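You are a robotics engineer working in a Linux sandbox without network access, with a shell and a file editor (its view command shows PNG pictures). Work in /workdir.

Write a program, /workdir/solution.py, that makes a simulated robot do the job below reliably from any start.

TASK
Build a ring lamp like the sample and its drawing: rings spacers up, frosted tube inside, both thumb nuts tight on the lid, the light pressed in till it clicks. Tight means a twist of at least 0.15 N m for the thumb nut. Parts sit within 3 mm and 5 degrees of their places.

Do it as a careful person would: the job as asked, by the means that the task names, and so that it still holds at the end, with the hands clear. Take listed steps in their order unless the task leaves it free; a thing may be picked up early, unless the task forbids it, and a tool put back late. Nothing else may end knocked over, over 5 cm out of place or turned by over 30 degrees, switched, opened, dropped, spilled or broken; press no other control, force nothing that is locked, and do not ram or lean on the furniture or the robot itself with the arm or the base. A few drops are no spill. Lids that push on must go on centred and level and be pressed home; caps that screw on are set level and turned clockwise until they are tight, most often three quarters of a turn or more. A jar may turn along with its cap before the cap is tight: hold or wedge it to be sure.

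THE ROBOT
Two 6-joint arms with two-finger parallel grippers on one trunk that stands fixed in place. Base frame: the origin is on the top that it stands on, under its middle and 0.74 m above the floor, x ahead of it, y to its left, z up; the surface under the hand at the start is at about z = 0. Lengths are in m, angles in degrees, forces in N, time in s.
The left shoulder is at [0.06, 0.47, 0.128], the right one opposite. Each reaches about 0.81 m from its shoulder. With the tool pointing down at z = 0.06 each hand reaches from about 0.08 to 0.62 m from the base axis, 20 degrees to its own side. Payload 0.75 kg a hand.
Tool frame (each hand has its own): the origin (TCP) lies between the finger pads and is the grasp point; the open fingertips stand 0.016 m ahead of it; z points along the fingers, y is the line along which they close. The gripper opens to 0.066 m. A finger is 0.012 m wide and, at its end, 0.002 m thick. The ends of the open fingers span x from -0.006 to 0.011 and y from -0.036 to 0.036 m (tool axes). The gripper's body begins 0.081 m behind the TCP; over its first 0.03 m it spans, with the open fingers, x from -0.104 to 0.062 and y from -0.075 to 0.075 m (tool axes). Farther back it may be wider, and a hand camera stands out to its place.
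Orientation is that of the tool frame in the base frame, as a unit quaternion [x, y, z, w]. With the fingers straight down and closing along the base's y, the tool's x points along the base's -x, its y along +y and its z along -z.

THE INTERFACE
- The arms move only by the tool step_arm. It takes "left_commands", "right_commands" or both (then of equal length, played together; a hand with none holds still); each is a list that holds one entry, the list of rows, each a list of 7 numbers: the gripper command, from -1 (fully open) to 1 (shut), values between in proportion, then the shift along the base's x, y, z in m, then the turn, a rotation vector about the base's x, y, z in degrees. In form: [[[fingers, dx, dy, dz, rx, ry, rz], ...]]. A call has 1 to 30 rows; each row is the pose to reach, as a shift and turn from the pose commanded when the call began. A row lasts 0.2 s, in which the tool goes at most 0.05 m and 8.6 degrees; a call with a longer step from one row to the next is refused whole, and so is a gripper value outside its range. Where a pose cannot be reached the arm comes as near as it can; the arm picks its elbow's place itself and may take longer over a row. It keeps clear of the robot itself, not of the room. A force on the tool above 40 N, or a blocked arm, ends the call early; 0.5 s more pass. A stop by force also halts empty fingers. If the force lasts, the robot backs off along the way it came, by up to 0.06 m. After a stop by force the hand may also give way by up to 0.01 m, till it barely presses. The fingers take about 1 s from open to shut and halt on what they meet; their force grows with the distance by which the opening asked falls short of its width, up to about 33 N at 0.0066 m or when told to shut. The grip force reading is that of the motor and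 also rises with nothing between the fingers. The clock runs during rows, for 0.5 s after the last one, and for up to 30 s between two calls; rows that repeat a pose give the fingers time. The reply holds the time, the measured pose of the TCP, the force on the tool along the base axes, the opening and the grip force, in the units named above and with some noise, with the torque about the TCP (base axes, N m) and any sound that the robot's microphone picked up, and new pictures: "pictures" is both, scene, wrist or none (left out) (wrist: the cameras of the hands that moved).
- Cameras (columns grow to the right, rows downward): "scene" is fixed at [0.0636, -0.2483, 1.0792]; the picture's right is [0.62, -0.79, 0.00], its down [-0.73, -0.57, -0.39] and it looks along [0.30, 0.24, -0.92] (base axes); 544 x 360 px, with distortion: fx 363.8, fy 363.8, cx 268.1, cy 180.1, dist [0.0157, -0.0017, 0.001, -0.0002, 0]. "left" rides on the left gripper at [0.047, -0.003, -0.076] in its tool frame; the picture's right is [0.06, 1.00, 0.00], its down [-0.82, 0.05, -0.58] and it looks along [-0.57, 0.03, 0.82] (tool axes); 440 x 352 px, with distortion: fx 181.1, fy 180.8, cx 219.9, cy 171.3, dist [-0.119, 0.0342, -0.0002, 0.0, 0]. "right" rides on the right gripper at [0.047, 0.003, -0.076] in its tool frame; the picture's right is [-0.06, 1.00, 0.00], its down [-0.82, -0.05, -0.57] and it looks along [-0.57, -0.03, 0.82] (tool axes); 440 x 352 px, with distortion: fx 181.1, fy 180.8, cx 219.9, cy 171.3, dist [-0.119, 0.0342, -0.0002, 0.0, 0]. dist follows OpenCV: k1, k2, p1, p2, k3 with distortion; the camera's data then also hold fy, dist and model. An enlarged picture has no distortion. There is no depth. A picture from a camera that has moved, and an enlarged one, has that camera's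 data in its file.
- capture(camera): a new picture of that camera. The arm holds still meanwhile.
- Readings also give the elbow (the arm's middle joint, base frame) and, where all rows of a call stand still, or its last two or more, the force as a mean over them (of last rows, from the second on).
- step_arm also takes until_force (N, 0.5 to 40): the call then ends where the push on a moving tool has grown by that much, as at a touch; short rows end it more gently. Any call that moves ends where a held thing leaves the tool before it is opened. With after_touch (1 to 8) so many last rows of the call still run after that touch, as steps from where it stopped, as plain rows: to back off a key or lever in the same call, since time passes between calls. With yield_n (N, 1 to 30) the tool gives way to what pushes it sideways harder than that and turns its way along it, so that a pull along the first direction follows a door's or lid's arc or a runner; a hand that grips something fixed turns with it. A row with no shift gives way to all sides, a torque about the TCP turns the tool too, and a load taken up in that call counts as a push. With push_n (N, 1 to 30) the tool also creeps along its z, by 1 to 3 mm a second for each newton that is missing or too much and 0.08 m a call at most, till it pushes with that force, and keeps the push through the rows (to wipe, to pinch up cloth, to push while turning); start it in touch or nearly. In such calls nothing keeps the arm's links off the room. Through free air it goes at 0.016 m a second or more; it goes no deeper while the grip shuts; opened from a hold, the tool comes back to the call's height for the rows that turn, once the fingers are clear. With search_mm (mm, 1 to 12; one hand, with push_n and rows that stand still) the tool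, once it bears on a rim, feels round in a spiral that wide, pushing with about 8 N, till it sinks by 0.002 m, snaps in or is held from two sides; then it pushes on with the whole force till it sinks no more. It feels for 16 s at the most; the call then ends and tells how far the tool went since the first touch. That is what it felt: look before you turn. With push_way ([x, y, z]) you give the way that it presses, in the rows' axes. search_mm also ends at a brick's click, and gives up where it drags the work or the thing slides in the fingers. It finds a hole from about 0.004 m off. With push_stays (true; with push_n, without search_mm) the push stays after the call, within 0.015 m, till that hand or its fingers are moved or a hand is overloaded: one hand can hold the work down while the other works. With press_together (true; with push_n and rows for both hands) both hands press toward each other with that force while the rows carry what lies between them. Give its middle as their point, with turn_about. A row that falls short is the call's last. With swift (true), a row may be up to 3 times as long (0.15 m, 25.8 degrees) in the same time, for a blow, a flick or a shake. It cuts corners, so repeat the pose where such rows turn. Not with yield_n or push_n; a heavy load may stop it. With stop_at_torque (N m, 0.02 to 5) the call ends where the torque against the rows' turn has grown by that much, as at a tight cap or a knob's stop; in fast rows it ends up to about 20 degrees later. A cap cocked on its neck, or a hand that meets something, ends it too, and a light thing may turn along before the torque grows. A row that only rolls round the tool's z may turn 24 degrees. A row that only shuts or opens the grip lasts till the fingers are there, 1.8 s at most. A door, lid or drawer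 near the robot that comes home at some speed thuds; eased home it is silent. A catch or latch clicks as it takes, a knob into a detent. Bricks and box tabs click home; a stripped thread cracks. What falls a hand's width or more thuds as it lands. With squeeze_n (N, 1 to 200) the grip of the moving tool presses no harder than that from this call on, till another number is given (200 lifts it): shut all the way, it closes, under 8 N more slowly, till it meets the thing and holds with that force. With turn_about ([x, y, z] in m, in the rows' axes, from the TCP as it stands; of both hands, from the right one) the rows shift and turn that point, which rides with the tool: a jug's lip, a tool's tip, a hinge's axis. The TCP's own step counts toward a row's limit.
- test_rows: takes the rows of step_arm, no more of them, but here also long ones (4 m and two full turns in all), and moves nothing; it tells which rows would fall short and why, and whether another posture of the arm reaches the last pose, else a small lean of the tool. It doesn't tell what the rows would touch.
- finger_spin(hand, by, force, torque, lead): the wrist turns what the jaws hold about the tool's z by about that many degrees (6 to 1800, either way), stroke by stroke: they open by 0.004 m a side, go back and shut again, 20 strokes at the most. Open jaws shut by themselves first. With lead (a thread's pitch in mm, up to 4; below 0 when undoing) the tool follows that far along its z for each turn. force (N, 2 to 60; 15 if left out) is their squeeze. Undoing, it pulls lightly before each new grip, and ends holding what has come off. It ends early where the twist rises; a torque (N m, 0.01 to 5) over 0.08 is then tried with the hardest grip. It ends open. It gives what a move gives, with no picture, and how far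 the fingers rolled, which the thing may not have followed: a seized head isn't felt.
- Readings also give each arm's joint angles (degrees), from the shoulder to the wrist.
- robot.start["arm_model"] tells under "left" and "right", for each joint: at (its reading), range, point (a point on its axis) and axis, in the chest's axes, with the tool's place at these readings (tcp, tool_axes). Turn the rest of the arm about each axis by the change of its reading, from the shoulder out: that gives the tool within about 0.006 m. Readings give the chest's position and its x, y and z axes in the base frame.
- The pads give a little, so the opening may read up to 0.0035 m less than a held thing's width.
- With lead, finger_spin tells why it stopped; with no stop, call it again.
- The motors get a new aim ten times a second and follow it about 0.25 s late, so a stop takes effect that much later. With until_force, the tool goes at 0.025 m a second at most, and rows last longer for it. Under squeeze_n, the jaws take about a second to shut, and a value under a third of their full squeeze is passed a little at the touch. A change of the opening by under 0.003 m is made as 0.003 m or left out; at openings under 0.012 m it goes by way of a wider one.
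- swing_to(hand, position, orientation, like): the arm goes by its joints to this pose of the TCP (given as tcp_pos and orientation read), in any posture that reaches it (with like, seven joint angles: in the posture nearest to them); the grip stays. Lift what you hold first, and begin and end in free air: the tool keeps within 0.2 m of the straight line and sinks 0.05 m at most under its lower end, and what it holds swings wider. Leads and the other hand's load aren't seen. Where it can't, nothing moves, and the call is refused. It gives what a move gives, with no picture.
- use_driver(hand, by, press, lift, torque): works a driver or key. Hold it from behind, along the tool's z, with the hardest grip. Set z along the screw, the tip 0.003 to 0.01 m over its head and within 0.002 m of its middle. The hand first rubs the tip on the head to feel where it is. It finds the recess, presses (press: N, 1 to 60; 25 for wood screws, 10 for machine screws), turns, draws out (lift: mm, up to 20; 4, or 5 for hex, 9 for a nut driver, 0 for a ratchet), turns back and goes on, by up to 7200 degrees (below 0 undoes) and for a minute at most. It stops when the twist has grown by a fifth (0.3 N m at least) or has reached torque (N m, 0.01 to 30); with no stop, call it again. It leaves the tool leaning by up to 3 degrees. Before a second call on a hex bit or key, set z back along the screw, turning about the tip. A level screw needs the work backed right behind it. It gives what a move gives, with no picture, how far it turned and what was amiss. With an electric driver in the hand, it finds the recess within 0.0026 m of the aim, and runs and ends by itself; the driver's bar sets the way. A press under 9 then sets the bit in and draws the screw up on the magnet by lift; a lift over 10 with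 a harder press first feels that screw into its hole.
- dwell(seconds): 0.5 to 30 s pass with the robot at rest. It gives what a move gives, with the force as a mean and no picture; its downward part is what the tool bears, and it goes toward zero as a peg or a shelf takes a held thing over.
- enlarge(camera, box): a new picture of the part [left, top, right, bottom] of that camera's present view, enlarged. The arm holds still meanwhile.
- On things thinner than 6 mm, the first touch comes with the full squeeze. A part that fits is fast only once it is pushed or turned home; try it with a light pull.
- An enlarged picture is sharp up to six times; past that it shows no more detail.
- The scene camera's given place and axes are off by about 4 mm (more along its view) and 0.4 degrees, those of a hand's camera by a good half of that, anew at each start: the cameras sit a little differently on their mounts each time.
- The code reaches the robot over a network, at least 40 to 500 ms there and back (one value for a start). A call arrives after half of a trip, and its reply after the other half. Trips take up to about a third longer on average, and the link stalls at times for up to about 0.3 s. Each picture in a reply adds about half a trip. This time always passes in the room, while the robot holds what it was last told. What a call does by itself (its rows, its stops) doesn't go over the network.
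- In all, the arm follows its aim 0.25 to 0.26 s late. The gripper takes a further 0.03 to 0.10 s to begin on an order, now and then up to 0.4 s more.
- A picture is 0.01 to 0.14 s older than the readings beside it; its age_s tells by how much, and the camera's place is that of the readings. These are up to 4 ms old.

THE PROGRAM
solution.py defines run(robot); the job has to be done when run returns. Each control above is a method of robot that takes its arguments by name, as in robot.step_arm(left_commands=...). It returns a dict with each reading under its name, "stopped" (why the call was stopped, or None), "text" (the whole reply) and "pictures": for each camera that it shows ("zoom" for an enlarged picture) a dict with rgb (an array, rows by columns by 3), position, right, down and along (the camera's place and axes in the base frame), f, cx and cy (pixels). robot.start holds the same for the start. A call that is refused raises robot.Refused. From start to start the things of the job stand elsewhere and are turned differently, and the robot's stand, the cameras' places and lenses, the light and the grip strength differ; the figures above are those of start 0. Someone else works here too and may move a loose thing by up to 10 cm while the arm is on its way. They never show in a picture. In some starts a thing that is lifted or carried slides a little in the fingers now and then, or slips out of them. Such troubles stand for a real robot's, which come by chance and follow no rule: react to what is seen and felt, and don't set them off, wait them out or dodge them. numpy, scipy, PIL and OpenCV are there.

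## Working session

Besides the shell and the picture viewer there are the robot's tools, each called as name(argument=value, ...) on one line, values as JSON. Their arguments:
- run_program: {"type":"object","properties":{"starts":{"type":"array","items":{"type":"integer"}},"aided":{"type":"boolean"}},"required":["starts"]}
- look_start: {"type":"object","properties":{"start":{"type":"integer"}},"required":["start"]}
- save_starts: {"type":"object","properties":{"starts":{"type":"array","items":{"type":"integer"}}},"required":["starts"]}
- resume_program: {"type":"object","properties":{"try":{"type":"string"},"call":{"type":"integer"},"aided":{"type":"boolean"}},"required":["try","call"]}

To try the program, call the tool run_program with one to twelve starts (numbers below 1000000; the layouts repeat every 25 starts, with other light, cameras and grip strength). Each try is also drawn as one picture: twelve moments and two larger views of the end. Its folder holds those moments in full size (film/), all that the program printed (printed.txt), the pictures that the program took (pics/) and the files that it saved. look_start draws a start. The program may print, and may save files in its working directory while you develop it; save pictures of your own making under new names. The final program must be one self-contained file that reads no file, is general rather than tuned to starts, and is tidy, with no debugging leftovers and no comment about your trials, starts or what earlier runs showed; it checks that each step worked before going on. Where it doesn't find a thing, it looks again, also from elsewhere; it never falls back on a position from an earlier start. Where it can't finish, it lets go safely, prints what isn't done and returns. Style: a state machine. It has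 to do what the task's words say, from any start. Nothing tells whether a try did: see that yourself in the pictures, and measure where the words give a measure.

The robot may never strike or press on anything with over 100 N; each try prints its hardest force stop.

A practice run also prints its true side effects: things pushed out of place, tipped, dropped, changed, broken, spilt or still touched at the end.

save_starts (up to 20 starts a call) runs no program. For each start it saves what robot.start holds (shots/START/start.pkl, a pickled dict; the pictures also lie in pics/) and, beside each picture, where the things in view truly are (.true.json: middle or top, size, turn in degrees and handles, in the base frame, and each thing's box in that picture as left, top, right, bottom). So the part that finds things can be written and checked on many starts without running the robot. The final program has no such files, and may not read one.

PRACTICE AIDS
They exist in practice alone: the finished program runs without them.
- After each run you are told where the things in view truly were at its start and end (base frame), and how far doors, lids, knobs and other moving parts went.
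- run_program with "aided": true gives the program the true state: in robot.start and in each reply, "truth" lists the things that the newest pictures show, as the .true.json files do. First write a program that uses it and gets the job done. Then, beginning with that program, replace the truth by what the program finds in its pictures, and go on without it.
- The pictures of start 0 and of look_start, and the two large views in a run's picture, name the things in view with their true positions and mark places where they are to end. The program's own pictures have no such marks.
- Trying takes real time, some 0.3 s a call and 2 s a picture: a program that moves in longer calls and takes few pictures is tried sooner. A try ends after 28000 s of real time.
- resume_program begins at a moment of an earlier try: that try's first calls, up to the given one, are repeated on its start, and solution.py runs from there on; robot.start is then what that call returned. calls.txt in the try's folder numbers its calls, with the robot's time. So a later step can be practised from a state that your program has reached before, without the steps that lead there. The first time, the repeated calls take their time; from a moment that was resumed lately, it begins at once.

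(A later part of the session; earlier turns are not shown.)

```bash
cd /workdir; cat src/p2_vision.py
```

```text
# ------------------------------------------------------------------ pictures

MAT_COLOUR = np.array([0.835, 1.0, 0.78])


def loft(*sections):
    """The corners of a convex body, from sections given as (z, x span, y span)."""
    return np.array([(x, y, z) for z, xs, ys in sections for x in xs for y in ys])


FINGER_PARTS = [loft((0.0175, (-0.007, 0.007), (-0.001, 0.003)), (-0.06, (-0.022, 0.0235), (0.001, 0.026))),
                loft((-0.045, (-0.02, 0.026), (0.018, 0.045)), (-0.07, (-0.02, 0.026), (0.001, 0.045)))]


def white_balance(rgb):
    """Gains for the three colours that give the mat its usual hue."""
    pixels = cv2.blur(rgb, (3, 3)).reshape(-1, 3).astype(float)
    mat = pixels[(pixels[:, 1] > pixels[:, 0] + 5) & (pixels[:, 1] > np.maximum(pixels[:, 2], 45))]
    if len(mat) < 2000:
        return np.ones(3)
    return MAT_COLOUR / np.median(mat / mat[:, 1:2], axis=0)


def ramp(values, low, high):
    return np.clip((values - low) / (high - low), 0, 1)


class View:
    """A picture with its lens, the pose it was taken from and what its colours suggest."""

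    def __init__(self, picture, pose, gains):
        self.pose = pose
        self.focal = np.array([picture["f"], picture.get("fy", picture["f"])])
        self.centre = np.array([picture["cx"], picture["cy"]]) - 0.5
        self.distortion = np.array(picture.get("dist", np.zeros(5)), float)
        self.rgb = (picture["rgb"] * gains).astype(np.float32)
        self.size = np.array(self.rgb.shape[1::-1])
        self.clear = np.ones(self.rgb.shape[:2], np.float32)
        self.bloom = 0.0
        self.layers = {}

    def layer(self, name):
        if name not in self.layers:
            r, g, b = cv2.split(cv2.GaussianBlur(self.rgb, (0, 0), 0.6))
            warm, blue = np.log((r + 4) / (g + 4)), np.log((b + 4) / (g + 4))
            green = ramp(-warm, 0.04, 0.11) * ramp(-blue, 0.04, 0.11) * ramp(blue, -0.6, -0.45)
            glow = r - 0.4 * g - 0.4 * b
            self.layers[name] = {
                "glow": lambda: glow,
                "blue": lambda: b,
                "dark": lambda: -g,
                "rim": lambda: ramp(b / np.maximum(cv2.morphologyEx(b, cv2.MORPH_OPEN, np.ones((7, 7))), 8), 1.05, 1.2)
                * ramp(blue, -0.33, -0.23) * (1 - green),
                "wood": lambda: ramp(warm - blue, 0.3, 0.45) * ramp(warm, -0.04, 0.03) * ramp(r, 45, 65) * ramp(
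                    glow / np.maximum(cv2.dilate(glow, np.ones((5, 5))), 1), 0.35, 0.6),
                "mat": lambda: green,
                "brass": lambda: ramp(warm, -0.06, 0.0) * ramp(r, 50, 70) * np.maximum(
                    ramp(-blue, 0.4, 0.6), ramp(r, 215, 240)),
                "grey": lambda: (1 - green) * ramp(blue, -0.3, -0.2),
                "spot": lambda: ramp(r / np.maximum(cv2.morphologyEx(r, cv2.MORPH_OPEN, self.probe()), 8), 1.2, 1.45),
            }[name]().astype(np.float32)
        return self.layers[name]

    def probe(self):
        """A patch somewhat wider than the pale spot on the light."""
        width = int(np.clip(0.02 * self.focal[0] / max(self.pose.p[2] - LIGHT_HEIGHT, 0.05), 5, 60)) | 1
        return np.ones((width, width), np.uint8)

    def project(self, points, pose=None):
        pose = pose or self.pose
        local = (np.asarray(points) - pose.p) @ pose.R
        flat = local[..., :2] / np.maximum(local[..., 2:], 0.2 * np.linalg.norm(local, axis=-1, keepdims=True))
        r2 = (flat ** 2).sum(-1, keepdims=True)
        k1, k2, p1, p2, k3 = self.distortion
        skew = 2 * flat.prod(-1, keepdims=True) * (p1, p2) + (r2 + 2 * flat ** 2) * (p2, p1)
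        return (flat * (1 + r2 * (k1 + r2 * (k2 + r2 * k3))) + skew) * self.focal + self.centre

    def rays(self, pixels):
        matrix = np.array([[self.focal[0], 0, self.centre[0]], [0, self.focal[1], self.centre[1]], [0, 0, 1]])
        flat = cv2.undistortPoints(np.asarray(pixels, float).reshape(-1, 1, 2), matrix, self.distortion)[:, 0]
        return np.c_[flat, np.ones(len(flat))]

    def sample(self, image, pixels):
        return ndimage.map_coordinates(image, np.moveaxis(pixels[..., ::-1], -1, 0), order=1)

    def hide(self, points):
        """Leave out the part of the picture that a convex thing covers."""
        hull = cv2.convexHull(np.clip(self.project(points), -9999, 9999).astype(np.int32))
        cv2.fillConvexPoly(self.clear, hull, 0.0)

    def hide_fingers(self, tool, opening):
        for part, side in itertools.product(FINGER_PARTS, (-1, 1)):
            self.hide(tool.place((part + (0, opening / 2, 0)) * (1, side, 1)))

    def trace(self, outline, pose, layer, reach):
        """Find the edges near an outline at which the layer falls off outward."""
        points, outward, along = pose.place(outline[0]), outline[1] @ pose.R.T, outline[2] @ pose.R.T
        pixels = self.project(points)
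        normals = unit((self.project(points + 1e-4 * along) - pixels)[:, ::-1] * (1, -1))
        normals *= np.sign(((self.project(points + 1e-4 * outward) - pixels) * normals).sum(1))[:, None]
        steps = np.arange(-np.ceil(reach) - 1.5, np.ceil(reach) + 1.6, 0.5)
        lines = pixels[:, None] + normals[:, None] * steps[:, None]
        profile = self.sample(self.layer(layer), lines)
        drop, steps = profile[:, :-4] - profile[:, 4:], steps[2:-2]
        best = 1 + np.argmax((drop * np.exp(-0.3 * (steps / reach) ** 2))[:, 1:-1], axis=1)
        before, peak, after = (drop[np.arange(len(best)), best + k] for k in (-1, 0, 1))
        offsets = steps[best] + 0.25 * np.clip((after - before) / np.maximum(2 * peak - before - after, 1e-6), -2, 2)
        seen = self.sample(self.clear, lines).min(axis=1) > 0.9
        found = seen & (peak > 9) & (peak >= np.maximum(before, after))
        return Edges(outline[0][found], (pixels + normals * offsets[:, None])[found], normals[found], seen.sum())


@dataclass
class Edges:
    """Points of an outline, and the picture's edges that were found for them."""
    points: np.ndarray
    pixels: np.ndarray
    normals: np.ndarray
    seen: int

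    def misses(self, view, pose, camera=None):
        return ((view.project(pose.place(self.points), camera) - self.pixels) * self.normals).sum(1)


# ------------------------------------------------------------------ outlines

def circle(radius, count, centre=(0, 0, 0), hole=False):
    """An outline: points, the way out of the material at each, and the edge's direction."""
    angles = np.arange(count) * 2 * np.pi / count
    out = np.c_[np.cos(angles), np.sin(angles), np.zeros(count)]
    return np.array([centre + radius * out, -out if hole else out, cross(UP, out)])


def joined(*outlines):
    return np.concatenate(outlines, axis=1)


def bore_of(kind):
    return LID_BORE if kind == "lid" else RING_BORE


def plate_outline(kind, holes=False):
    """The upper face of a ring or the lid. Its rod holes lie on the x axis."""
    parts = [circle(PLATE_RADIUS[kind], 72), circle(bore_of(kind), 48, hole=True)]
    if holes:
        parts += [circle(HOLE_RADIUS, 16, (side * ROD_OFFSET, 0, 0), hole=True) for side in (-1, 1)]
    return joined(*parts)


def rod_outline(camera, floor=0.0, inner=-1.0, outer=BASE_RADIUS):
    """The rods' sides, as far as a camera sees them against the plate at the height floor above the base."""
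    heights = np.arange(floor + 0.003, ROD_TOP - BASE_TOP - 0.001, 0.0015)
    parts = []
    for rod, side in itertools.product((-1, 1), repeat=2):
        axis = heights[:, None] * UP + (rod * ROD_OFFSET, 0, 0)
        across = side * unit(cross(UP, axis - camera))
        points = axis + 1.1 * ROD_RADIUS * across
        behind = camera + (points - camera) * (camera[2] - floor) / np.maximum(camera[2] - points[:, 2:], 1e-3)
        radius = np.hypot(behind[:, 0], behind[:, 1])
        backed = (radius > inner + 0.004) & (radius < outer - 0.004)
        parts.append(np.array([points, -across, 0 * points + UP])[:, backed])
    return joined(*parts)


def base_outline(camera):
    return joined(circle(BASE_RADIUS, 72), rod_outline(camera))


def drum_outline(camera, radius, height):
    """What a camera sees of the border of a cylinder whose top lies at the origin."""
    rim = circle(radius, 48)
    far = ((camera - rim[0]) * rim[1]).sum(1) < 0
    foot = rim[:, ~far] - np.array([height * UP, 0 * UP, 0 * UP])[:, None]
    depths = np.linspace(0.1, 0.9, int(height / 0.003))[:, None] * height * UP
    spread = np.arccos(min(1.0, radius / np.hypot(*camera[:2])))
    outs = [heading(np.arctan2(camera[1], camera[0]) + side * spread) for side in (-1, 1)]
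    return joined(rim[:, far], foot, *[[radius * out - depths, 0 * depths + out, 0 * depths + UP] for out in outs])


def tube_outline(camera):
    return joined(drum_outline(camera, TUBE_RADIUS, TUBE_LENGTH), circle(TUBE_BORE, 48, hole=True))


def nut_outline(camera):
    return joined(drum_outline(camera, NUT_RADIUS, NUT_HEIGHT), circle(HOLE_RADIUS, 24, hole=True))


def light_outline(camera):
    head = drum_outline(camera + 0.001 * UP, LIGHT_RADIUS, LIGHT_HEAD - 0.001)
    head[0] -= 0.001 * UP
    return joined(head, circle(LIGHT_SPOT, 32, hole=True))


def jacobian_of(function, count, step=1e-6):
    base = function(np.zeros(count))
    return base, np.transpose([(function(step * e) - base) / step for e in np.eye(count)])


@dataclass
class Fit:
    pose: Pose
    share: float
    count: int


def fit_pose(views, outline, pose, spread, layer="glow", reach=0.004):
    """Move a pose until its outline lies on the pictures' edges.

    spread tells how far it may go along and about the base axes; reach, how far
    from the outline the first edges are sought. The outline may be a function of
    the camera's place in the thing's own axes.
    """
    start, spread = pose, np.r_[spread, 0.3]
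    for narrowing in (1, 0.6, 0.3, 0.15, 0.05, 0.05):
        traced = []
        for view in views:
            width = max(2.0, narrowing * reach * view.focal[0] / np.linalg.norm(view.pose.p - pose.p))
            shape = outline(pose.inverse().place(view.pose.p)) if callable(outline) else outline
            traced.append((view, view.trace(shape, pose, layer, width), width))
        scale = np.concatenate([np.full(len(e.points), 0.25 * w) for _, e, w in traced])
        if len(scale) < 8:
            return Fit(pose, 0.0, 0)
        misses, J = jacobian_of(lambda x: np.concatenate(
            [e.misses(v, pose.nudged(x)) + v.bloom + x[6] for v, e, _ in traced]), 7)
        moved, step = np.r_[start.twist_to(pose), 0], np.zeros(7)
        for _ in range(5):
            weights = 1 / (1 + ((misses + J @ step) / scale) ** 2) ** 2 / scale ** 2
            step = -np.linalg.solve((J.T * weights) @ J + np.diag(spread ** -2),
                                    (J.T * weights) @ misses + moved / spread ** 2)
        pose = pose.nudged(step)
    good = int((np.abs(misses + J @ step) < 0.8).sum())
    return Fit(pose, good / max(1, sum(e.seen for _, e, _ in traced)), good)


FLAT = np.array([0.02, 0.02, 1e-6, 1e-6, 1e-6, 1e-6])
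FLAT_TURNING = np.array([0.02, 0.02, 1e-6, 1e-6, 1e-6, 0.2])
FREE = np.array([0.02, 0.02, 0.02, 0.2, 0.2, 0.2])


def hole_yaw(views, pose):
    """The turn of a plate about its own axis that puts its rod holes on two dark spots."""
    angles = np.arange(180) * DEG
    ring = np.stack([ROD_OFFSET * np.c_[np.cos(angles + a), np.sin(angles + a), 0 * angles] for a in (0, np.pi)])
    spot, around = circle(0.55 * HOLE_RADIUS, 8)[0], circle(1.7 * HOLE_RADIUS, 12)[0]
    total, weight = np.zeros((2, 180)), np.full((2, 180), 1e-6)
    for view in views:
        inner, outer = (view.project(pose.place(ring[:, :, None] + s)) for s in (spot, around))
        seen = view.sample(view.clear, outer).min(-1) > 0.9
        face = np.percentile(view.sample(view.layer("glow"), outer), 25, axis=-1)
        total += seen * (1 - np.percentile(view.sample(view.layer("glow"), inner), 80, axis=-1)
                         / np.maximum(face, 20)) * (face > 20)
        weight += seen
    score = ndimage.gaussian_filter1d((total / weight).sum(0), 1.5, mode="wrap")
    return angles[np.argmax(score)], score.max() / 2


def rod_yaw(views, pose):
    """The turn of the base that puts its rods on two dark lines."""
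    def darkness(angle):
        turned, drops = pose @ level(0, 0, 0, angle), []
        for view in views:
            points, inward, _ = rod_outline(turned.inverse().place(view.pose.p))
            beside, on = (view.project(turned.place(points + k * ROD_RADIUS * inward)) for k in (-0.8, 1))
            drops.append((view.sample(view.layer("glow"), beside) - view.sample(view.layer("glow"), on))
                         * (view.sample(view.clear, on) > 0.9))
        return np.concatenate(drops).sum()

    return max(np.arange(0, 180, 2) * DEG, key=darkness)


# ----------------------------------------------------------------- detection

CELL = 0.002
AREA = (0.04, 0.70, -0.66, 0.68)


def plate_zones(kind, top=PLATE_THICKNESS):
    inner, outer = bore_of(kind), PLATE_RADIUS[kind]
    return [("wood", False, top, 0, inner - 0.004), ("wood", True, top, inner + 0.002, inner + 0.008),
            ("wood", True, top, outer - 0.006, outer - 0.002), ("wood", False, top, outer + 0.002, outer + 0.006)]


# Each kind is a set of bands round its middle: (layer, expected there, height, inner radius, outer radius).
# The first band lies on the thing's top.
PATTERNS = {kind: plate_zones(kind) for kind in PLATE_RADIUS}
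PATTERNS["base"] = [("wood", True, BASE_TOP, 0, 0.022), ("wood", True, BASE_TOP, 0.044, 0.053),
                    ("wood", False, BASE_TOP, 0.059, 0.065)]
PATTERNS["nut"] = [("brass", True, NUT_HEIGHT, 0.005, 0.0095), ("brass", False, NUT_HEIGHT, 0.016, 0.021),
                   ("mat", True, NUT_HEIGHT, 0.022, 0.03)]
PATTERNS["light"] = [("grey", True, LIGHT_HEIGHT, 0, 0.015), ("spot", True, LIGHT_HEIGHT, 0, 0.004),
                     ("spot", False, LIGHT_HEIGHT, 0.01, 0.014), ("mat", True, LIGHT_HEIGHT, 0.026, 0.036)]
PATTERNS["tube"] = [("rim", True, TUBE_LENGTH, 0.0217, 0.0237), ("rim", False, TUBE_LENGTH, 0, 0.017),
                    ("grey", True, 0.09, 0, 0.018), ("grey", True, 0.03, 0, 0.018)]


def band(inner, outer):
    half = int(outer / CELL) + 1
    radius = np.hypot(*np.mgrid[-half:half + 1, -half:half + 1]) * CELL
    kernel = ((radius >= inner) & (radius <= outer)).astype(np.float32)
    return kernel / kernel.sum()


def top_view(views, layer, height, area):
    """A layer of the pictures laid on a level plane, and how well each cell was seen."""
    x, y = np.meshgrid(np.arange(area[0], area[1], CELL), np.arange(area[2], area[3], CELL), indexing="ij")
    cells = np.stack([x, y, np.full_like(x, height)], -1)
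    total, weight = np.zeros(x.shape, np.float32), np.zeros(x.shape, np.float32)
    for view in views:
        pixels = view.project(cells).astype(np.float32)
        steep = unit(view.pose.p - cells)[..., 2]
        seen = cv2.remap(view.clear, pixels, None, cv2.INTER_LINEAR) * ramp(steep, 0.5, 1.0) ** 2
        total += seen * cv2.remap(view.layer(layer), pixels, None, cv2.INTER_LINEAR)
        weight += seen
    return total / np.maximum(weight, 1e-6), (weight > 0.003).astype(np.float32)


def detect(views, kinds, area=AREA, least=0.6):
    """The things of these kinds in the pictures, best first, as (score, kind, pose of the top)."""
    maps, found = {}, []
    for kind in kinds:
        scores = []
        for layer, expected, height, inner, outer in PATTERNS[kind]:
            if (layer, height) not in maps:
                maps[layer, height] = top_view(views, layer, height, area)
            image, seen = maps[layer, height]
            cover = cv2.filter2D(seen, -1, band(inner, outer), borderType=cv2.BORDER_CONSTANT)
            mean = cv2.filter2D(image * seen, -1, band(inner, outer), borderType=cv2.BORDER_CONSTANT)
            mean /= np.maximum(cover, 1e-3)
            scores.append((mean if expected else 1 - mean) * (cover > 0.55))
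        score = 0.7 * np.min(scores, axis=0) + 0.3 * np.mean(scores, axis=0)
        for i, j in np.argwhere((score > least) & (score == ndimage.maximum_filter(score, 9))):
            top = level(area[0] + i * CELL, area[2] + j * CELL, PATTERNS[kind][0][2])
            found.append((float(score[i, j]), kind, top))
    kept = []
    for candidate in sorted(found, key=lambda c: -c[0]):
        if all(apart(candidate[2].p, other[2].p) > 0.022 for other in kept):
            kept.append(candidate)
    return kept


def around(point, radius):
    return point[0] - radius, point[0] + radius, point[1] - radius, point[1] + radius


# --------------------------------------------------------------- calibration

def levelled(view):
    """The camera's pose, tipped so that the rings' bores come out round and of the right size."""
    mask = (view.layer("wood") > 0.5).astype(np.uint8)
    contours, family = cv2.findContours(mask, cv2.RETR_CCOMP, cv2.CHAIN_APPROX_NONE)
    bores = [c[:, 0] for c, f in zip(contours, family[0] if contours else []) if f[3] >= 0 and len(c) > 40]
    bores = [view.rays(c[::len(c) // 20]) for c in bores if view.sample(view.clear, c).min() > 0.9]

    def score(pose):
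        total = 0.0
        for rays in bores:
            rays = rays @ pose.R.T
            if unit(rays)[:, 2].max() > -0.4:
                continue
            points = rays[:, :2] / rays[:, 2:] * (PLATE_THICKNESS - pose.p[2])
            middle = np.linalg.lstsq(np.c_[2 * points, np.ones(len(points))], (points ** 2).sum(1), rcond=None)[0]
            misfit = np.mean((np.linalg.norm(points - middle[:2], axis=1) - RING_BORE - 0.0005) ** 2)
            total += 1 / (1 + misfit / 0.0012 ** 2)
        return total

    best = view.pose
    for step, span in ((3 * DEG, 4), (DEG, 2), (0.3 * DEG, 2)):
        tips = itertools.product(np.arange(-span, span + 1) * step, repeat=2)
        best = max((best.nudged(np.array([0, 0, 0, a, b, 0])) for a, b in tips), key=score)
    return best


@dataclass
class Sighting:
    """A calibration picture: whose it is, the joint readings, and the edges of each landmark in it."""
    chain: Chain
    q: np.ndarray
    view: View
    edges: dict


def adjust(chains, sightings, landmarks, tolerance):
    """One step of fitting the arms' errors and the landmarks' places to all edges at once."""
    size = len(Chain.SPREAD)
    spread = np.r_[np.tile(Chain.SPREAD, len(chains)), np.full(2 * len(landmarks), 0.1)]
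    H = np.diag(spread ** -2)
    g = np.r_[np.concatenate([c.errors for c in chains]), np.zeros(2 * len(landmarks))] / spread ** 2
    slack = np.diag(np.repeat([0.0002, 0.03 * DEG], 3) ** -2)
    for s in sightings:
        chain, load = s.chain, s.chain.load(s.q)
        camera = chain.actual(s.q) @ chain.lens()
        _, motion = jacobian_of(lambda e: camera.twist_to(
            chain.actual(s.q, chain.errors + e, load) @ chain.lens(chain.errors + e)), size)
        first = size * chains.index(chain)
        local_H, local_g = np.zeros((len(g) + 6,) * 2), np.zeros(len(g) + 6)
        for index, edges in s.edges.items():
            misses, J = jacobian_of(lambda x: edges.misses(s.view, landmarks[index][1], camera.nudged(x)), 6)
            misses = misses + chain.errors[Chain.BLOOM]
            rows = np.zeros((len(misses), len(local_g)))
            rows[:, first:first + size], rows[:, first + Chain.BLOOM], rows[:, -6:] = J @ motion, 1, J
            column = size * len(chains) + 2 * index
            rows[:, column:column + 2] = -J[:, :2]
            weights = 1 / (1 + (misses / tolerance) ** 2) ** 2 / tolerance ** 2
            local_H += (rows.T * weights) @ rows
            local_g += (rows.T * weights) @ misses
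        give = local_H[:-6, -6:] @ np.linalg.inv(local_H[-6:, -6:] + slack)
        H += local_H[:-6, :-6] - give @ local_H[-6:, :-6]
        g += local_g[:-6] - give @ local_g[-6:]
    step = -np.linalg.solve(H * np.outer(spread, spread), g * spread) * spread
    for k, chain in enumerate(chains):
        chain.errors = chain.errors + step[k * size:(k + 1) * size]
    for index, (_, pose) in enumerate(landmarks):
        pose.p[:2] += step[size * len(chains) + 2 * index:][:2]
    for s in sightings:
        s.view.pose, s.view.bloom = s.chain.actual(s.q) @ s.chain.lens(), s.chain.errors[Chain.BLOOM]


def calibrate(chains, sightings):
    """Learn the arms' errors from pictures of the rings. Returns the share of edges that then fit."""
    bore = circle(RING_BORE, 48, hole=True)
    for rough in (True, False):
        landmarks = []
        for s in sightings:
            s.edges = {}
            if rough:
                s.view.pose = levelled(s.view)
            for _, kind, pose in detect([s.view], RING_RADIUS, around(s.view.pose.p, 0.4), 0.75):
                outline = bore if rough else plate_outline(kind)
                fit = fit_pose([s.view], outline, pose, FLAT)
                near = [i for i, (k, p) in enumerate(landmarks)
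                        if apart(p.p, fit.pose.p) < (0.08 if k == kind else 0.045)]
                if fit.count > 20:
                    landmarks += [] if near else [(kind, fit.pose)]
                    s.edges[near[0] if near else len(landmarks) - 1] = s.view.trace(outline, fit.pose, "glow", 3)
        for tolerance in (40, 20, 10, 5, 3, 2, 1):
            adjust(chains, sightings, landmarks, tolerance)
    return refine(chains, sightings)


def refine(chains, sightings):
    """Improve a rough calibration with all rings in all pictures."""
    landmarks = [(kind, pose) for _, kind, pose in detect([s.view for s in sightings], PLATE_RADIUS, least=0.75)]
    for reach, tolerance in ((4, 1.5), (3, 0.7), (2, 0.4), (2, 0.4)):
        for s in sightings:
            s.edges = {i: s.view.trace(plate_outline(kind), pose, "glow", reach)
                       for i, (kind, pose) in enumerate(landmarks) if unit(s.view.pose.p - pose.p)[2] > 0.55}
            s.edges = {i: e for i, e in s.edges.items() if len(e.points) > 30}
        adjust(chains, sightings, landmarks, tolerance)
    shares = []
    for chain in chains:
        misses = [e.misses(s.view, landmarks[i][1]) + s.view.bloom
                  for s in sightings if s.chain is chain for i, e in s.edges.items()]
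        shares.append(np.mean(np.abs(np.concatenate(misses)) < 0.5) if len(misses) > 8 else 0.0)
    return min(shares)
```

```bash
cd /workdir; cat src/p3_arm.py; cat dev/wrap.py; cat dev/x1.py
```

```text
# -------------------------------------------------------------------- motion

class Setback(Exception):
    """A step did not go as it should."""


def eased(count):
    """Shares of a way, from rest to rest."""
    return (1 - np.cos(np.pi * np.arange(1, count + 1) / count)) / 2


class Arm:
    """Moves one arm to real poses, allowing for its errors, its sag and its friction."""

    SAG = np.array([0, 0.17, 0.17, 0.2, 0.2, 0]) * DEG
    FRICTION = np.array([0.25, 0.5, 0.5, 0.3, 0.2, 0.25]) * DEG

    def __init__(self, robot, hand):
        self.robot, self.hand = robot, hand
        self.side = 1 if hand == "left" else -1
        self.chain = Chain(robot.start, hand)
        self.gains = white_balance(robot.start["pictures"][hand]["rgb"])
        self.grip = -1.0
        self.read(robot.start)
        self.goal = self.q
        self.aim = self.aim_for(self.q)

    def read(self, reply):
        reading = Pose(reply[f"{self.hand}_tcp_pos"], Rotation.from_quat(reply[f"{self.hand}_orientation"]).as_matrix())
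        rough = np.array(reply[f"{self.hand}_joint angles"])[JOINTS] * DEG
        self.q = self.chain.solve(reading, rough, self.chain.nominal, False)[0]
        self.opening = reply[f"{self.hand}_gripper_width"]
        self.force = np.array(reply[f"{self.hand}_wrist_force"])
        self.reply = reply

    @property
    def tool(self):
        return self.chain.actual(self.q)

    def aim_for(self, q):
        """The pose to command so that the arm sags to these joint angles."""
        return self.chain.nominal(q - self.SAG * self.chain.load(q))

    def play(self, aims, **options):
        """Command these poses one after another. Returns why the arm stopped early, if it did."""
        aims = list(aims)
        while aims:
            rows, origin = [], self.aim
            while aims and len(rows) < 30 and np.linalg.norm(origin.twist_to(self.aim)[3:]) < 150 * DEG:
                step = self.aim.twist_to(aims[0])
                excess = max(np.linalg.norm(step[:3]) / 0.048, np.linalg.norm(step[3:]) / (8.4 * DEG))
                self.aim = aims.pop(0) if excess <= 1 else self.aim.nudged(step / np.ceil(excess))
                twist = origin.twist_to(self.aim)
                rows.append([float(v) for v in (self.grip, *twist[:3], *twist[3:] / DEG)])
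            self.read(self.robot.step_arm(**{f"{self.hand}_commands": [rows]}, **options))
            if self.reply["stopped"]:
                self.goal, self.aim = self.q, self.aim_for(self.q)
                return self.reply["stopped"]
        return None

    def way_to(self, target, speed, start=None):
        """Joint angles, one set for each row, that take the tool straight to a target."""
        start = self.goal if start is None else start
        end = self.chain.joints_for(target)
        if end is None:
            raise Setback(f"a place is out of the {self.hand} arm's reach")
        first = self.chain.actual(start)
        rows = max(np.linalg.norm(target.p - first.p) / (0.2 * speed), np.abs(end - start).max() / (5 * DEG))
        way = []
        for share in eased(int(rows) + 2):
            q = start + share * (end - start)
            pose = Pose(first.p + share * (target.p - first.p), self.chain.actual(q).R)
            way.append(self.chain.solve(pose, q)[0])
        return way

    def move(self, *targets, speed=0.15, rest=1, **options):
        way = []
        for target in targets:
            way += self.way_to(target, speed, way[-1] if way else None)
        self.goal = way[-1]
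        return self.play([self.aim_for(q) for q in way + rest * way[-1:]], **options)

    def settle(self, target, tolerance, tries=8):
        """Correct the aim until the tool stands at the target. Returns how far off it stays, sideways."""
        for _ in range(tries):
            miss = self.tool.twist_to(target)
            if np.hypot(*miss[:2]) < tolerance and abs(miss[2]) < 3 * tolerance:
                break
            self.play([self.aim.nudged(0.8 * miss)] * 2)
        return apart(self.tool.p, target.p)

    def slide(self, shift, step=0.004, rest=1, **options):
        """Shift the present aim along a straight line."""
        count = int(np.linalg.norm(shift) / step) + 1
        self.goal = self.chain.solve(self.chain.actual(self.goal).shifted(shift), self.goal)[0]
        here = self.tool
        aims = []
        for share in np.arange(1, count + 1) / count:
            q = self.chain.solve(here.shifted(share * np.array(shift)), self.q, bounded=False)[0]
            aims.append(self.aim.nudged(self.aim_for(self.q).twist_to(self.aim_for(q))))
        return self.play(aims + rest * aims[-1:], **options)

    def swing(self, target):
        """Go to a target by an absolute command, which also tells what the arm's present aim is."""
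        self.goal = self.chain.joints_for(target)
        self.aim = self.aim_for(self.goal)
        self.read(self.robot.swing_to(
            hand=self.hand, position=self.aim.p.tolist(), orientation=Rotation.from_matrix(self.aim.R).as_quat().tolist(),
            like=np.insert(self.goal / DEG, 2, 0).tolist()))

    def set_fingers(self, opening, rows=4, **options):
        self.grip = float(np.clip(1 - 2 * opening / FULL_OPENING, -1, 1))
        return self.play([self.aim] * rows, **options)

    def view_of(self, picture):
        q = self.chain.joints_at(picture, self.q)
        view = View(picture, self.chain.actual(q) @ self.chain.lens(), self.gains)
        view.bloom, view.tool, view.q = self.chain.errors[Chain.BLOOM], self.chain.actual(q), q
        view.hide_fingers(view.tool, self.opening)
        return view

    def look(self):
        return self.view_of(self.robot.capture(camera=self.hand)["pictures"][self.hand])

    def look_from(self, *poses):
        self.move(*poses, rest=3, pictures="wrist")
        return self.view_of(self.reply["pictures"][self.hand])


# ------------------------------------------------------------------ dev wrapper
import pickle, os, time as _time
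np.set_printoptions(linewidth=200, suppress=True, precision=2)
class Logged:
    def __init__(s, robot, start=None):
        s._r=robot; s.start=start or robot.start; s.Refused=robot.Refused; s.log=[('start',{},s.start)]; s.n=0; s.last=robot.start
    def __getattr__(s,name):
        if name.startswith('_'): raise AttributeError(name)
        f=getattr(s._r,name)
        def g(**kw):
            s.n+=1; r=f(**kw); s.log.append((name,kw,r))
            if 'time' in r: s.last=r
            if r.get('stopped'): print(f'  [{s.n}] STOPPED',name,r['stopped'])
            return r
        return g
    def save(s): pickle.dump(s.log,open('log.pkl','wb'))
def Rx(d): return turn([d*DEG,0,0])
def Ry(d): return turn([0,d*DEG,0])
def Rz(d): return turn([0,0,d*DEG])
SURVEY = [(0.26, 0.33, 0.22, 60, -25, -25), (0.26, 0.15, 0.22, 60, 25, -25), (0.26, 0.02, 0.25, 60, -15, 15),
          (0.32, 0.05, 0.23, 0, 0, 0), (0.20, 0.19, 0.22, 15, -25, 25), (0.28, 0.25, 0.20, -60, 25, -25),
          (0.36, 0.11, 0.25, -120, 25, -25), (0.25, 0.04, 0.25, -150, -25, -25), (0.28, 0.24, 0.20, -165, 25, -25),
          (0.38, 0.33, 0.19, -135, -15, 25), (0.30, 0.45, 0.22, -30, 10, 20), (0.38, 0.42, 0.22, 0, 0, 0)]
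def station(arm,x,y,z,yaw,roll,pitch):
    return Pose((x,y*arm.side,z),Ry(pitch)@Rx(roll*arm.side)@Rz(yaw*arm.side)@DOWN)
def park(arm): return station(arm,0.27,0.40,0.25,0,0,0)
def _mod():
    import sys,types; m=types.ModuleType('<run_path>'); m.__dict__.update(globals()); sys.modules['<run_path>']=m
def checkpoint(r,name,**state):
    _mod()
    for a in state['A'].values(): a.robot=None
    pickle.dump((r.start,state),open(f'ck_{name}.pkl','wb')); print('checkpoint',name,'call',r.n)
    for a in state['A'].values(): a.robot=r
def restore(robot,path):
    _mod()
    start,state=pickle.load(open(path,'rb')); r=Logged(robot,start)
    for a in state['A'].values(): a.robot=r; a.read(robot.start) if 'left_tcp_pos' in robot.start else None
    return r,state
def survey(r):
    A={h:Arm(r,h) for h in HANDS}; S=[]
    for a in A.values(): a.swing(park(a))
    for a in A.values():
        for s in SURVEY:
            a.move(station(a,*s),speed=0.2,rest=3,pictures='wrist'); v=a.view_of(a.reply['pictures'][a.hand]); S.append(Sighting(a.chain,v.q,v,{}))
        a.move(park(a))
    t=_time.process_time(); print('share',calibrate([a.chain for a in A.values()],S),_time.process_time()-t)
    V=[s.view for s in S]; things=detect(V,PATTERNS,least=0.6)
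    return A,V,things
def overlay(name,view,items,k=2):
    im=cv2.resize(np.clip(view.rgb,0,255).astype(np.uint8)[...,::-1],None,fx=k,fy=k,interpolation=cv2.INTER_CUBIC).copy()
    im[cv2.resize(view.clear,None,fx=k,fy=k)<0.5,0]=110
    for o,p in items:
        o=o(p.inverse().place(view.pose.p)) if callable(o) else o
        for u in view.project(p.place(o[0])): cv2.circle(im,tuple(np.clip((u+0.5)*k*16-8,-1e6,1e6).astype(int).tolist()),12,(0,0,255),-1,cv2.LINE_AA,4)
    cv2.imwrite(name+'.png',im)
def pp(p): return f'{p.p*1e3} {turn_vector(p.R)/DEG}'
def ring_grasp(kind,side,flip,lean):
    """tool pose in the ring's axes"""
    R=Rx(lean)@Rz(90+180*flip)@DOWN
    low=min((R@np.array([x,0,FINGERTIP]))[2] for x in(-0.006,0.006))
    mid=(R@np.array([0,0,FINGERTIP-0.004]))[1]
    return Pose((side*(bore_of(kind)+PLATE_RADIUS[kind])/2,-mid,-PLATE_THICKNESS+0.001-low),R)
def plan_ring(a,kind,ring,lamp,leans=(0,10,20),flips=(0,1)):
    best=[]
    for side,flip,lean,half in itertools.product((-1,1),flips,sorted({s*l for l in leans for s in(-1,1)}),(0,1)):
        g=ring_grasp(kind,side,flip,lean); seat=lamp@level(0,0,0.155,half*np.pi)
        Q=[a.chain.joints_for(p) for p in (ring@g,(ring@g).shifted(0.06*UP),seat@g)]
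        if any(q is None for q in Q): continue
        best.append((min(min(q[2] for q in Q)/DEG,50)-0.3*abs(lean)-0.02*max(abs(q[5]) for q in Q)/DEG,side,flip,lean,half,np.round(Q[2]/DEG)))
    return sorted(best,key=lambda b:-b[0])
def pick_ring(a,kind,ring,g):
    wall=PLATE_RADIUS[kind]-bore_of(kind)
    a.grip=1-2*min(wall+0.018,0.066)/0.066
    a.move(Pose((ring@g).p*[1,1,0]+[0,0,0.2],(ring@g).R),speed=0.2)
    v=a.look_from((ring@g).shifted(0.05*UP))
    f=fit_pose([v],plate_outline(kind,True),ring,[0.02,0.02,0.004,0.02,0.02,0.1]); print('seen',(ring.twist_to(f.pose)*np.repeat([1e3,1/DEG],3)),f.share,f.count); overlay('look'+kind+a.hand,v,[(plate_outline(kind,True),f.pose)])
    T=f.pose@g
    a.move(T.shifted(0.012*UP)); a.settle(T.shifted(0.012*UP),0.0015); a.slide(-0.012*UP); a.settle(T,0.0015,2); print('at grasp',a.tool.twist_to(T)*np.repeat([1e3,1/DEG],3))
    a.set_fingers(0,rows=7); print('opening',a.opening,a.tool.twist_to(T)*np.repeat([1e3,1/DEG],3))
    a.move(T.shifted(0.03*UP),Pose(T.p*[1,1,0]+[0,0,0.2],T.R))
def measure(a,kind,held,name=None):
    v=a.look(); f=fit_pose([v],plate_outline(kind,True),v.tool@held,FREE)
    if name: overlay(name,v,[(plate_outline(kind,True),f.pose)])
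    return v.tool.inverse()@f.pose,f
U=np.repeat([1e3,1/DEG],3)
```

```bash
cd /workdir; cat dev/e7.py; echo ------; cat dev/e8.py; echo ------; cat dev/e9.py; echo ------; cat dev/tb.py; echo -----; cat dev/lib.py dev/ba.py dev/mont.py dev/layouts.py; ls shots | head -40; ls runs/014_start8 runs/012_start8
```

```text
def run(robot):
    r=Logged(robot)
    try:
        A,V,things=survey(r)
        base=[p for s,k,p in things if k=='base'][0]
        base=fit_pose(V,circle(BASE_RADIUS,72),base,FLAT).pose
        base=base@level(0,0,0,rod_yaw(V,base)); f=fit_pose(V,base_outline,base,FLAT_TURNING); base=f.pose; print('base',pp(base),f.share,f.count)
        plates=[]
        for s,k,p in things:
            if k in PLATE_RADIUS and s>0.8:
                p=fit_pose(V,plate_outline(k),p,FLAT).pose; plates.append((k,p@level(0,0,0,hole_yaw(V,p)[0])))
        lamp={}
        for a in A.values():
            W=[a.look_from(Pose(base.p*[1,1,0]+[x,y*a.side,z],Rz(yaw*a.side)@Ry(pitch)@DOWN)) for x,y,z,yaw,pitch in ((-0.06,0.03,0.19,0,-10),(-0.02,0.09,0.19,-70,-10),(0.0,0.04,0.2,0,-15))]
            f=fit_pose(W,base_outline,base,FLAT_TURNING); print(a.hand,'all',pp(f.pose),f.share,f.count); lamp[a.hand]=f.pose
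            a.move(park(a))
        checkpoint(r,'survey',A=A,base=base,plates=plates,lamp=lamp,things=things)
    finally:
        r.save()
------
def run(robot):
    r,S=restore(robot,'/workdir/runs/012_start8/ck_survey.pkl')
    try:
        A=S['A']
        for h,kind in (('left','small'),('right','medium')):
            a=A[h]; lamp=S['lamp'][h]; ring=[p for k,p in S['plates'] if k==kind and p.p[1]*a.side>0][0]
            P=plan_ring(a,kind,ring,lamp); print(P[:3]); _,side,flip,lean,half,_=P[0]; g=ring_grasp(kind,side,flip,lean)
            pick_ring(a,kind,ring,g); held=g.inverse()
            top=lambda gap: lamp@level(0,0,ROD_TOP-BASE_TOP+PLATE_THICKNESS+gap,half*np.pi)
            a.move(top(0.02)@g,rest=2)
            h2,f=measure(a,kind,held,'held'+h); print('held',held.twist_to(h2)*U,f.share,f.count); held=h2
            T=top(0.005)@held.inverse(); a.move(T); print('settle',a.settle(T,0.0005,12))
            for k in range(12):
                a.slide(-0.002*UP); print(k,top(0).twist_to(a.tool@held)*U,a.force)
            h2,f=measure(a,kind,held,'in'+h); print('held',held.twist_to(h2)*U,f.share,f.count)
            A['left' if h=='right' else 'right'].look(); r.capture(camera='scene')
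            if top(0).twist_to(a.tool@h2)[2]<-0.008:
                for k in range(7):
                    a.slide(-0.01*UP); print(k,top(0).twist_to(a.tool@held)*U,a.force)
                a.set_fingers(PLATE_RADIUS[kind]-RING_BORE+0.012,rows=6); a.slide(0.11*UP,step=0.02); a.move(park(a))
            else: break
    finally:
        r.save()
------
def run(robot):
    r,S=restore(robot,'/workdir/runs/012_start8/ck_survey.pkl'); rng=np.random.default_rng(0)
    try:
        A=S['A']
        for h,kind in (('right','medium'),):
            a=A[h]; lamp=S['lamp'][h]; ring=[p for k,p in S['plates'] if k==kind and p.p[1]*a.side>0][0]
            P=plan_ring(a,kind,ring,lamp); _,side,flip,lean,half,_=P[0]; g=ring_grasp(kind,side,flip,lean)
            pick_ring(a,kind,ring,g); held=g.inverse()
            top=lambda gap: lamp@level(0,0,ROD_TOP-BASE_TOP+PLATE_THICKNESS+gap,half*np.pi)
            a.move(top(0.02)@g,rest=2)
            held,f=measure(a,kind,held); T=top(0.005)@held.inverse()
            err=lambda: top(0).twist_to(a.tool@held)*U
            print('swing repeat')
            for k in range(6):
                a.swing(T.shifted(0.01*UP)); a.swing(T); print(err(),a.force)
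            print('step repeat')
            for k in range(6):
                a.move(T.shifted(0.01*UP)); a.move(T); print(err(),a.force)
            for k in range(14):
                off=np.r_[rng.normal(0,0.001,2),0]
                a.move(T.shifted(off)); a.settle(T.shifted(off),0.001,3); e0=err()
                a.slide(-(e0[2]*1e-3+0.007)*UP,step=0.002); e1=err(); out=[]
                for j in range(8):
                    e=err()
                    if e[2]<-2.5: break
                    a.play([a.aim.shifted([-e[0]*1e-3,-e[1]*1e-3,-0.0005])]*2); out.append(err()[:3].round(1).tolist())
                print(k,e0[:3],e1,out); a.slide(0.018*UP)
            h2,f=measure(a,kind,held); print(held.twist_to(h2)*U)
    finally:
        r.save()
------
__name__='x'; exec(open('/workdir/dev/ba.py').read()+open('/workdir/dev/x1.py').read())
OUT={'tube':(tube_outline,'blue'),'nut':(nut_outline,'glow'),'light':(light_outline,'dark')}
rows=[]
for run in ('012_start8','012_start2','011_start16'):
    ch,S=prep(run); V=[s.view for s in S]; print(run)
    for k in OUT:
        for sc,_,p in detect(V,[k],least=0.5)[:3]:
            W=[v for v in V if unit(v.pose.p-p.p)[2]>0.6]
            f=fit_pose(W,OUT[k][0],p,[0.01,0.01,0.003,1e-6,1e-6,1e-6],OUT[k][1]); print('  ',k,round(sc,2),p.p*1e3,f.pose.p*1e3,round(f.share,2),f.count)
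    ims=[]
    for z in (0,0.05):
        for v in V:
            for i,n in enumerate('RGB'): v.layers[n]=v.rgb[...,i].copy()
        x,y=np.meshgrid(np.arange(0.4,0.76,0.002),np.arange(-0.4,0.5,0.002),indexing='ij'); P=np.stack([x,y,0*x+z],-1); st=[]
        for v in V:
            px=v.project(P).astype(np.float32); im=cv2.remap(v.rgb,px,None,1); im[cv2.remap(v.clear,px,None,1)<0.9]=np.nan; st.append(im)
        im=np.nan_to_num(np.nanmedian(st,0)).astype(np.uint8)[...,::-1].copy(); im[::25,::5]=(0,0,255); im[::5,::50]=(0,0,255); ims.append(cv2.resize(im[::-1,::-1],None,fx=1.7,fy=1.7))
    rows.append(np.hstack(ims))
cv2.imwrite('out/z.png',np.vstack(rows))
-----
import glob,sys,pickle,time
exec(''.join(open(f).read() for f in sorted(glob.glob('/workdir/src/p*.py')))+open('/workdir/dev/wrap.py').read())
def load(run): return pickle.load(open(glob.glob(f'/workdir/runs/{run}*/log.pkl')[0],'rb'))
def reading(r,h): return Pose(r[h+'_tcp_pos'],Rotation.from_quat(r[h+'_orientation']).as_matrix())
def qof(c,r,h): return c.solve(reading(r,h),np.array(r[h+'_joint angles'])[JOINTS]*DEG,c.nominal,False)[0]
def aims(log,h):
    aim=None
    for i,l in enumerate(log):
        name,kw,r=l[:3]
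        if name=='swing_to' and kw['hand']==h: aim=Pose(kw['position'],Rotation.from_quat(kw['orientation']).as_matrix()); yield i,aim,r
        if name=='step_arm' and h+'_commands' in kw and aim is not None:
            w=kw[h+'_commands'][0][-1]; aim=aim.nudged(np.r_[w[1:4],np.array(w[4:])*DEG]); yield i,aim,r
exec(open('/workdir/dev/lib.py').read())
import os,copy
def prep(run):
    log=load(run); st=log[0][2]; ch={h:Chain(st,h) for h in HANDS}; S=[]
    for name,kw,r in log[1:]:
        for h in HANDS:
            if h in r.get('pictures',{}):
                c=ch[h]; q=c.joints_at(r['pictures'][h]); v=View(r['pictures'][h],c.actual(q)@c.lens(),white_balance(st['pictures'][h]['rgb'])); v.hide_fingers(c.actual(q),0.066); S.append(Sighting(c,q,v,{}))
    f=f'out/E_{run}.pkl'
    if os.path.exists(f):
        for h,e in pickle.load(open(f,'rb')).items(): ch[h].errors=e
        for s in S: s.view.pose=s.chain.actual(s.q)@s.chain.lens(); s.view.bloom=s.chain.errors[30]
    else:
        print(calibrate(list(ch.values()),S)); pickle.dump({h:ch[h].errors for h in HANDS},open(f,'wb'))
    return ch,S
if __name__=='__main__':
  for run in sys.argv[1:]:
    ch,S=prep(run); V=[s.view for s in S]; C=list(ch.values())
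    L=[(k,fit_pose(V,plate_outline(k),p,FLAT).pose) for _,k,p in detect(V,PLATE_RADIUS,least=0.8)]
    b=detect(V,['base'])[0][2]; b=b@level(0,0,0,rod_yaw(V,b)); b=fit_pose(V,base_outline,b,FLAT_TURNING).pose
    K=list(PLATE_RADIUS); obs=[]
    for si,s in enumerate(S):
        v=s.view
        for li,(k,p) in enumerate(L):
            if unit(v.pose.p-p.p)[2]<0.55: continue
            obs.append((si,li,'o',v.trace(circle(PLATE_RADIUS[k],72),p,'glow',3))); obs.append((si,li,'i',v.trace(circle(bore_of(k),48,hole=True),p,'glow',3)))
        if unit(v.pose.p-b.p)[2]>0.55:
            obs.append((si,-1,'b',v.trace(circle(BASE_RADIUS,72),b,'glow',3))); obs.append((si,-1,'r',v.trace(rod_outline(b.inverse().place(v.pose.p)),b,'glow',3)))
    obs=[o for o in obs if len(o[3].points)>10]; loads=[s.chain.load(s.q) for s in S]
    names=dict(err=np.tile(Chain.SPREAD,2),lm=np.full(2*len(L),0.01),base=np.array([.01,.01,.1]),dR=np.full(5,1e-3),dB=np.full(2,1e-3),z=np.array([2e-3]),bR=np.array([2e-3,3e-3]),rod=np.array([1e-3,1e-3]),intr=np.tile([0.01,0.01,2,2,0.02,0.02],2),fb=np.array([0.3]))
    idx={};n=0
    for k,v in names.items(): idx[k]=slice(n,n+len(v)); n+=len(v)
    def res(x):
        g={k:x[i] for k,i in idx.items()}; vs=[]
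        for s,ld in zip(S,loads):
            ci=C.index(s.chain); e=g['err'][31*ci:31*ci+31]; v=copy.copy(s.view); v.pose=s.chain.actual(s.q,e,ld)@s.chain.lens(e); v.bloom=e[30]
            t=g['intr'][6*ci:6*ci+6]; v.focal=v.focal*(1+t[:2]); v.centre=v.centre+t[2:4]; v.distortion=v.distortion+[t[4],t[5],0,0,0]; vs.append(v)
        out=[]
        for si,li,ty,e in obs:
            P=e.points.copy(); r=np.hypot(P[:,0],P[:,1])[:,None]
            if li>=0:
                k,p=L[li]; P*=1+(g['dR'][K.index(k)] if ty=='o' else g['dB'][int(k=='lid')])/r; P=P+p.p+[*g['lm'][2*li:2*li+2],g['z'][0]]
            else:
                if ty=='b': P*=1+g['bR'][0]/r
                else:
                    a=np.sign(P[:,:1])*[1,0,0]; d=(P-a*ROD_OFFSET)*[1,1,0]; P=P+a*g['rod'][0]+d*g['rod'][1]/ROD_RADIUS
                P=b.nudged(np.array([*g['base'][:2],g['bR'][1],0,0,g['base'][2]])).place(P)
            out.append(((vs[si].project(P)-e.pixels)*e.normals).sum(1)+vs[si].bloom)
        return np.concatenate(out)
    for free in (['err','lm','base','bR','rod'],['err','lm','base','bR','rod','dR','dB'],['err','lm','base','bR','rod','intr'],['err','lm','base','bR','rod','dR','dB','intr']):
        sp=np.concatenate([v*(1 if k in free else 1e-6) for k,v in names.items()]); x=np.zeros(n); x[:62]=np.r_[C[0].errors,C[1].errors]
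        J=jacobian_of(lambda d:res(x+d*sp),n,1e-4)[1]
        for it in range(5):
            m=res(x); w=1/(1+(m/0.4)**2)**2/0.3**2; x=x-np.linalg.solve((J.T*w)@J+np.eye(n),(J.T*w)@m+x/sp)*sp
        m=res(x); print(run,'med',round(np.median(np.abs(m)),4),{k:(x[idx[k]]*(1e3 if k!='intr' else np.tile([100,100,1,1,100,100],2))).round(2).tolist() for k in free[3:]},'bloom',x[[30,61]],'gain',x[6:12]*100,x[37:43]*100)
import sys, cv2, numpy as np, os
# usage: mont.py out cols scale files...
out=sys.argv[1]; cols=int(sys.argv[2]); sc=float(sys.argv[3]); fs=sys.argv[4:]
ims=[]
for f in fs:
    im=cv2.imread(f); im=cv2.resize(im,None,fx=sc,fy=sc,interpolation=cv2.INTER_CUBIC if sc>1 else cv2.INTER_AREA)
    cv2.putText(im,os.path.basename(f)[:-4],(3,12),0,0.45,(0,255,255),1); ims.append(im)
H=max(i.shape[0] for i in ims); W=max(i.shape[1] for i in ims)
rows=(len(ims)+cols-1)//cols
m=np.zeros((rows*H,cols*W,3),np.uint8)
for k,i in enumerate(ims): m[k//cols*H:k//cols*H+i.shape[0],k%cols*W:k%cols*W+i.shape[1]]=i
cv2.imwrite(out,m)
import json, numpy as np
for s in range(25):
    T={}
    for c in ['scene','left','right']:
        for t in json.load(open(f'shots/{s}/pics/000_{c}.true.json'))['things']:
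            T[(t['name'],tuple(t['centre']))]=t
    print(s,len(T),' | '.join(f"{t['name'].replace('lamp ','').replace(' ring','')[:5]} {t['centre'][0]*1000:.0f},{t['centre'][1]*1000:.0f},{t['yaw']:.0f}"+(f" T{t['tilt']}" if t['tilt'] else '') for t in T.values()))
    if s<3: print({t['name']:t['size'] for t in T.values()})
S=set()
for s in range(25):
    for t in json.load(open(f'shots/{s}/pics/000_scene.true.json'))['things']: S.add((t['name'],tuple(t['size']),tuple(t['foot_top_z'])))
for x in sorted(S): print(x)
0
1
10
11
12
13
14
15
16
17
18
19
2
20
21
22
23
24
3
4
5
6
7
8
9
runs/012_start8:
calls.txt
ck_survey.pkl
film
film.png
log.pkl
pics
printed.txt
solution.py

runs/014_start8:
calls.txt
film
film.png
log.pkl
lookmediumright.png
pics
printed.txt
solution.py
```

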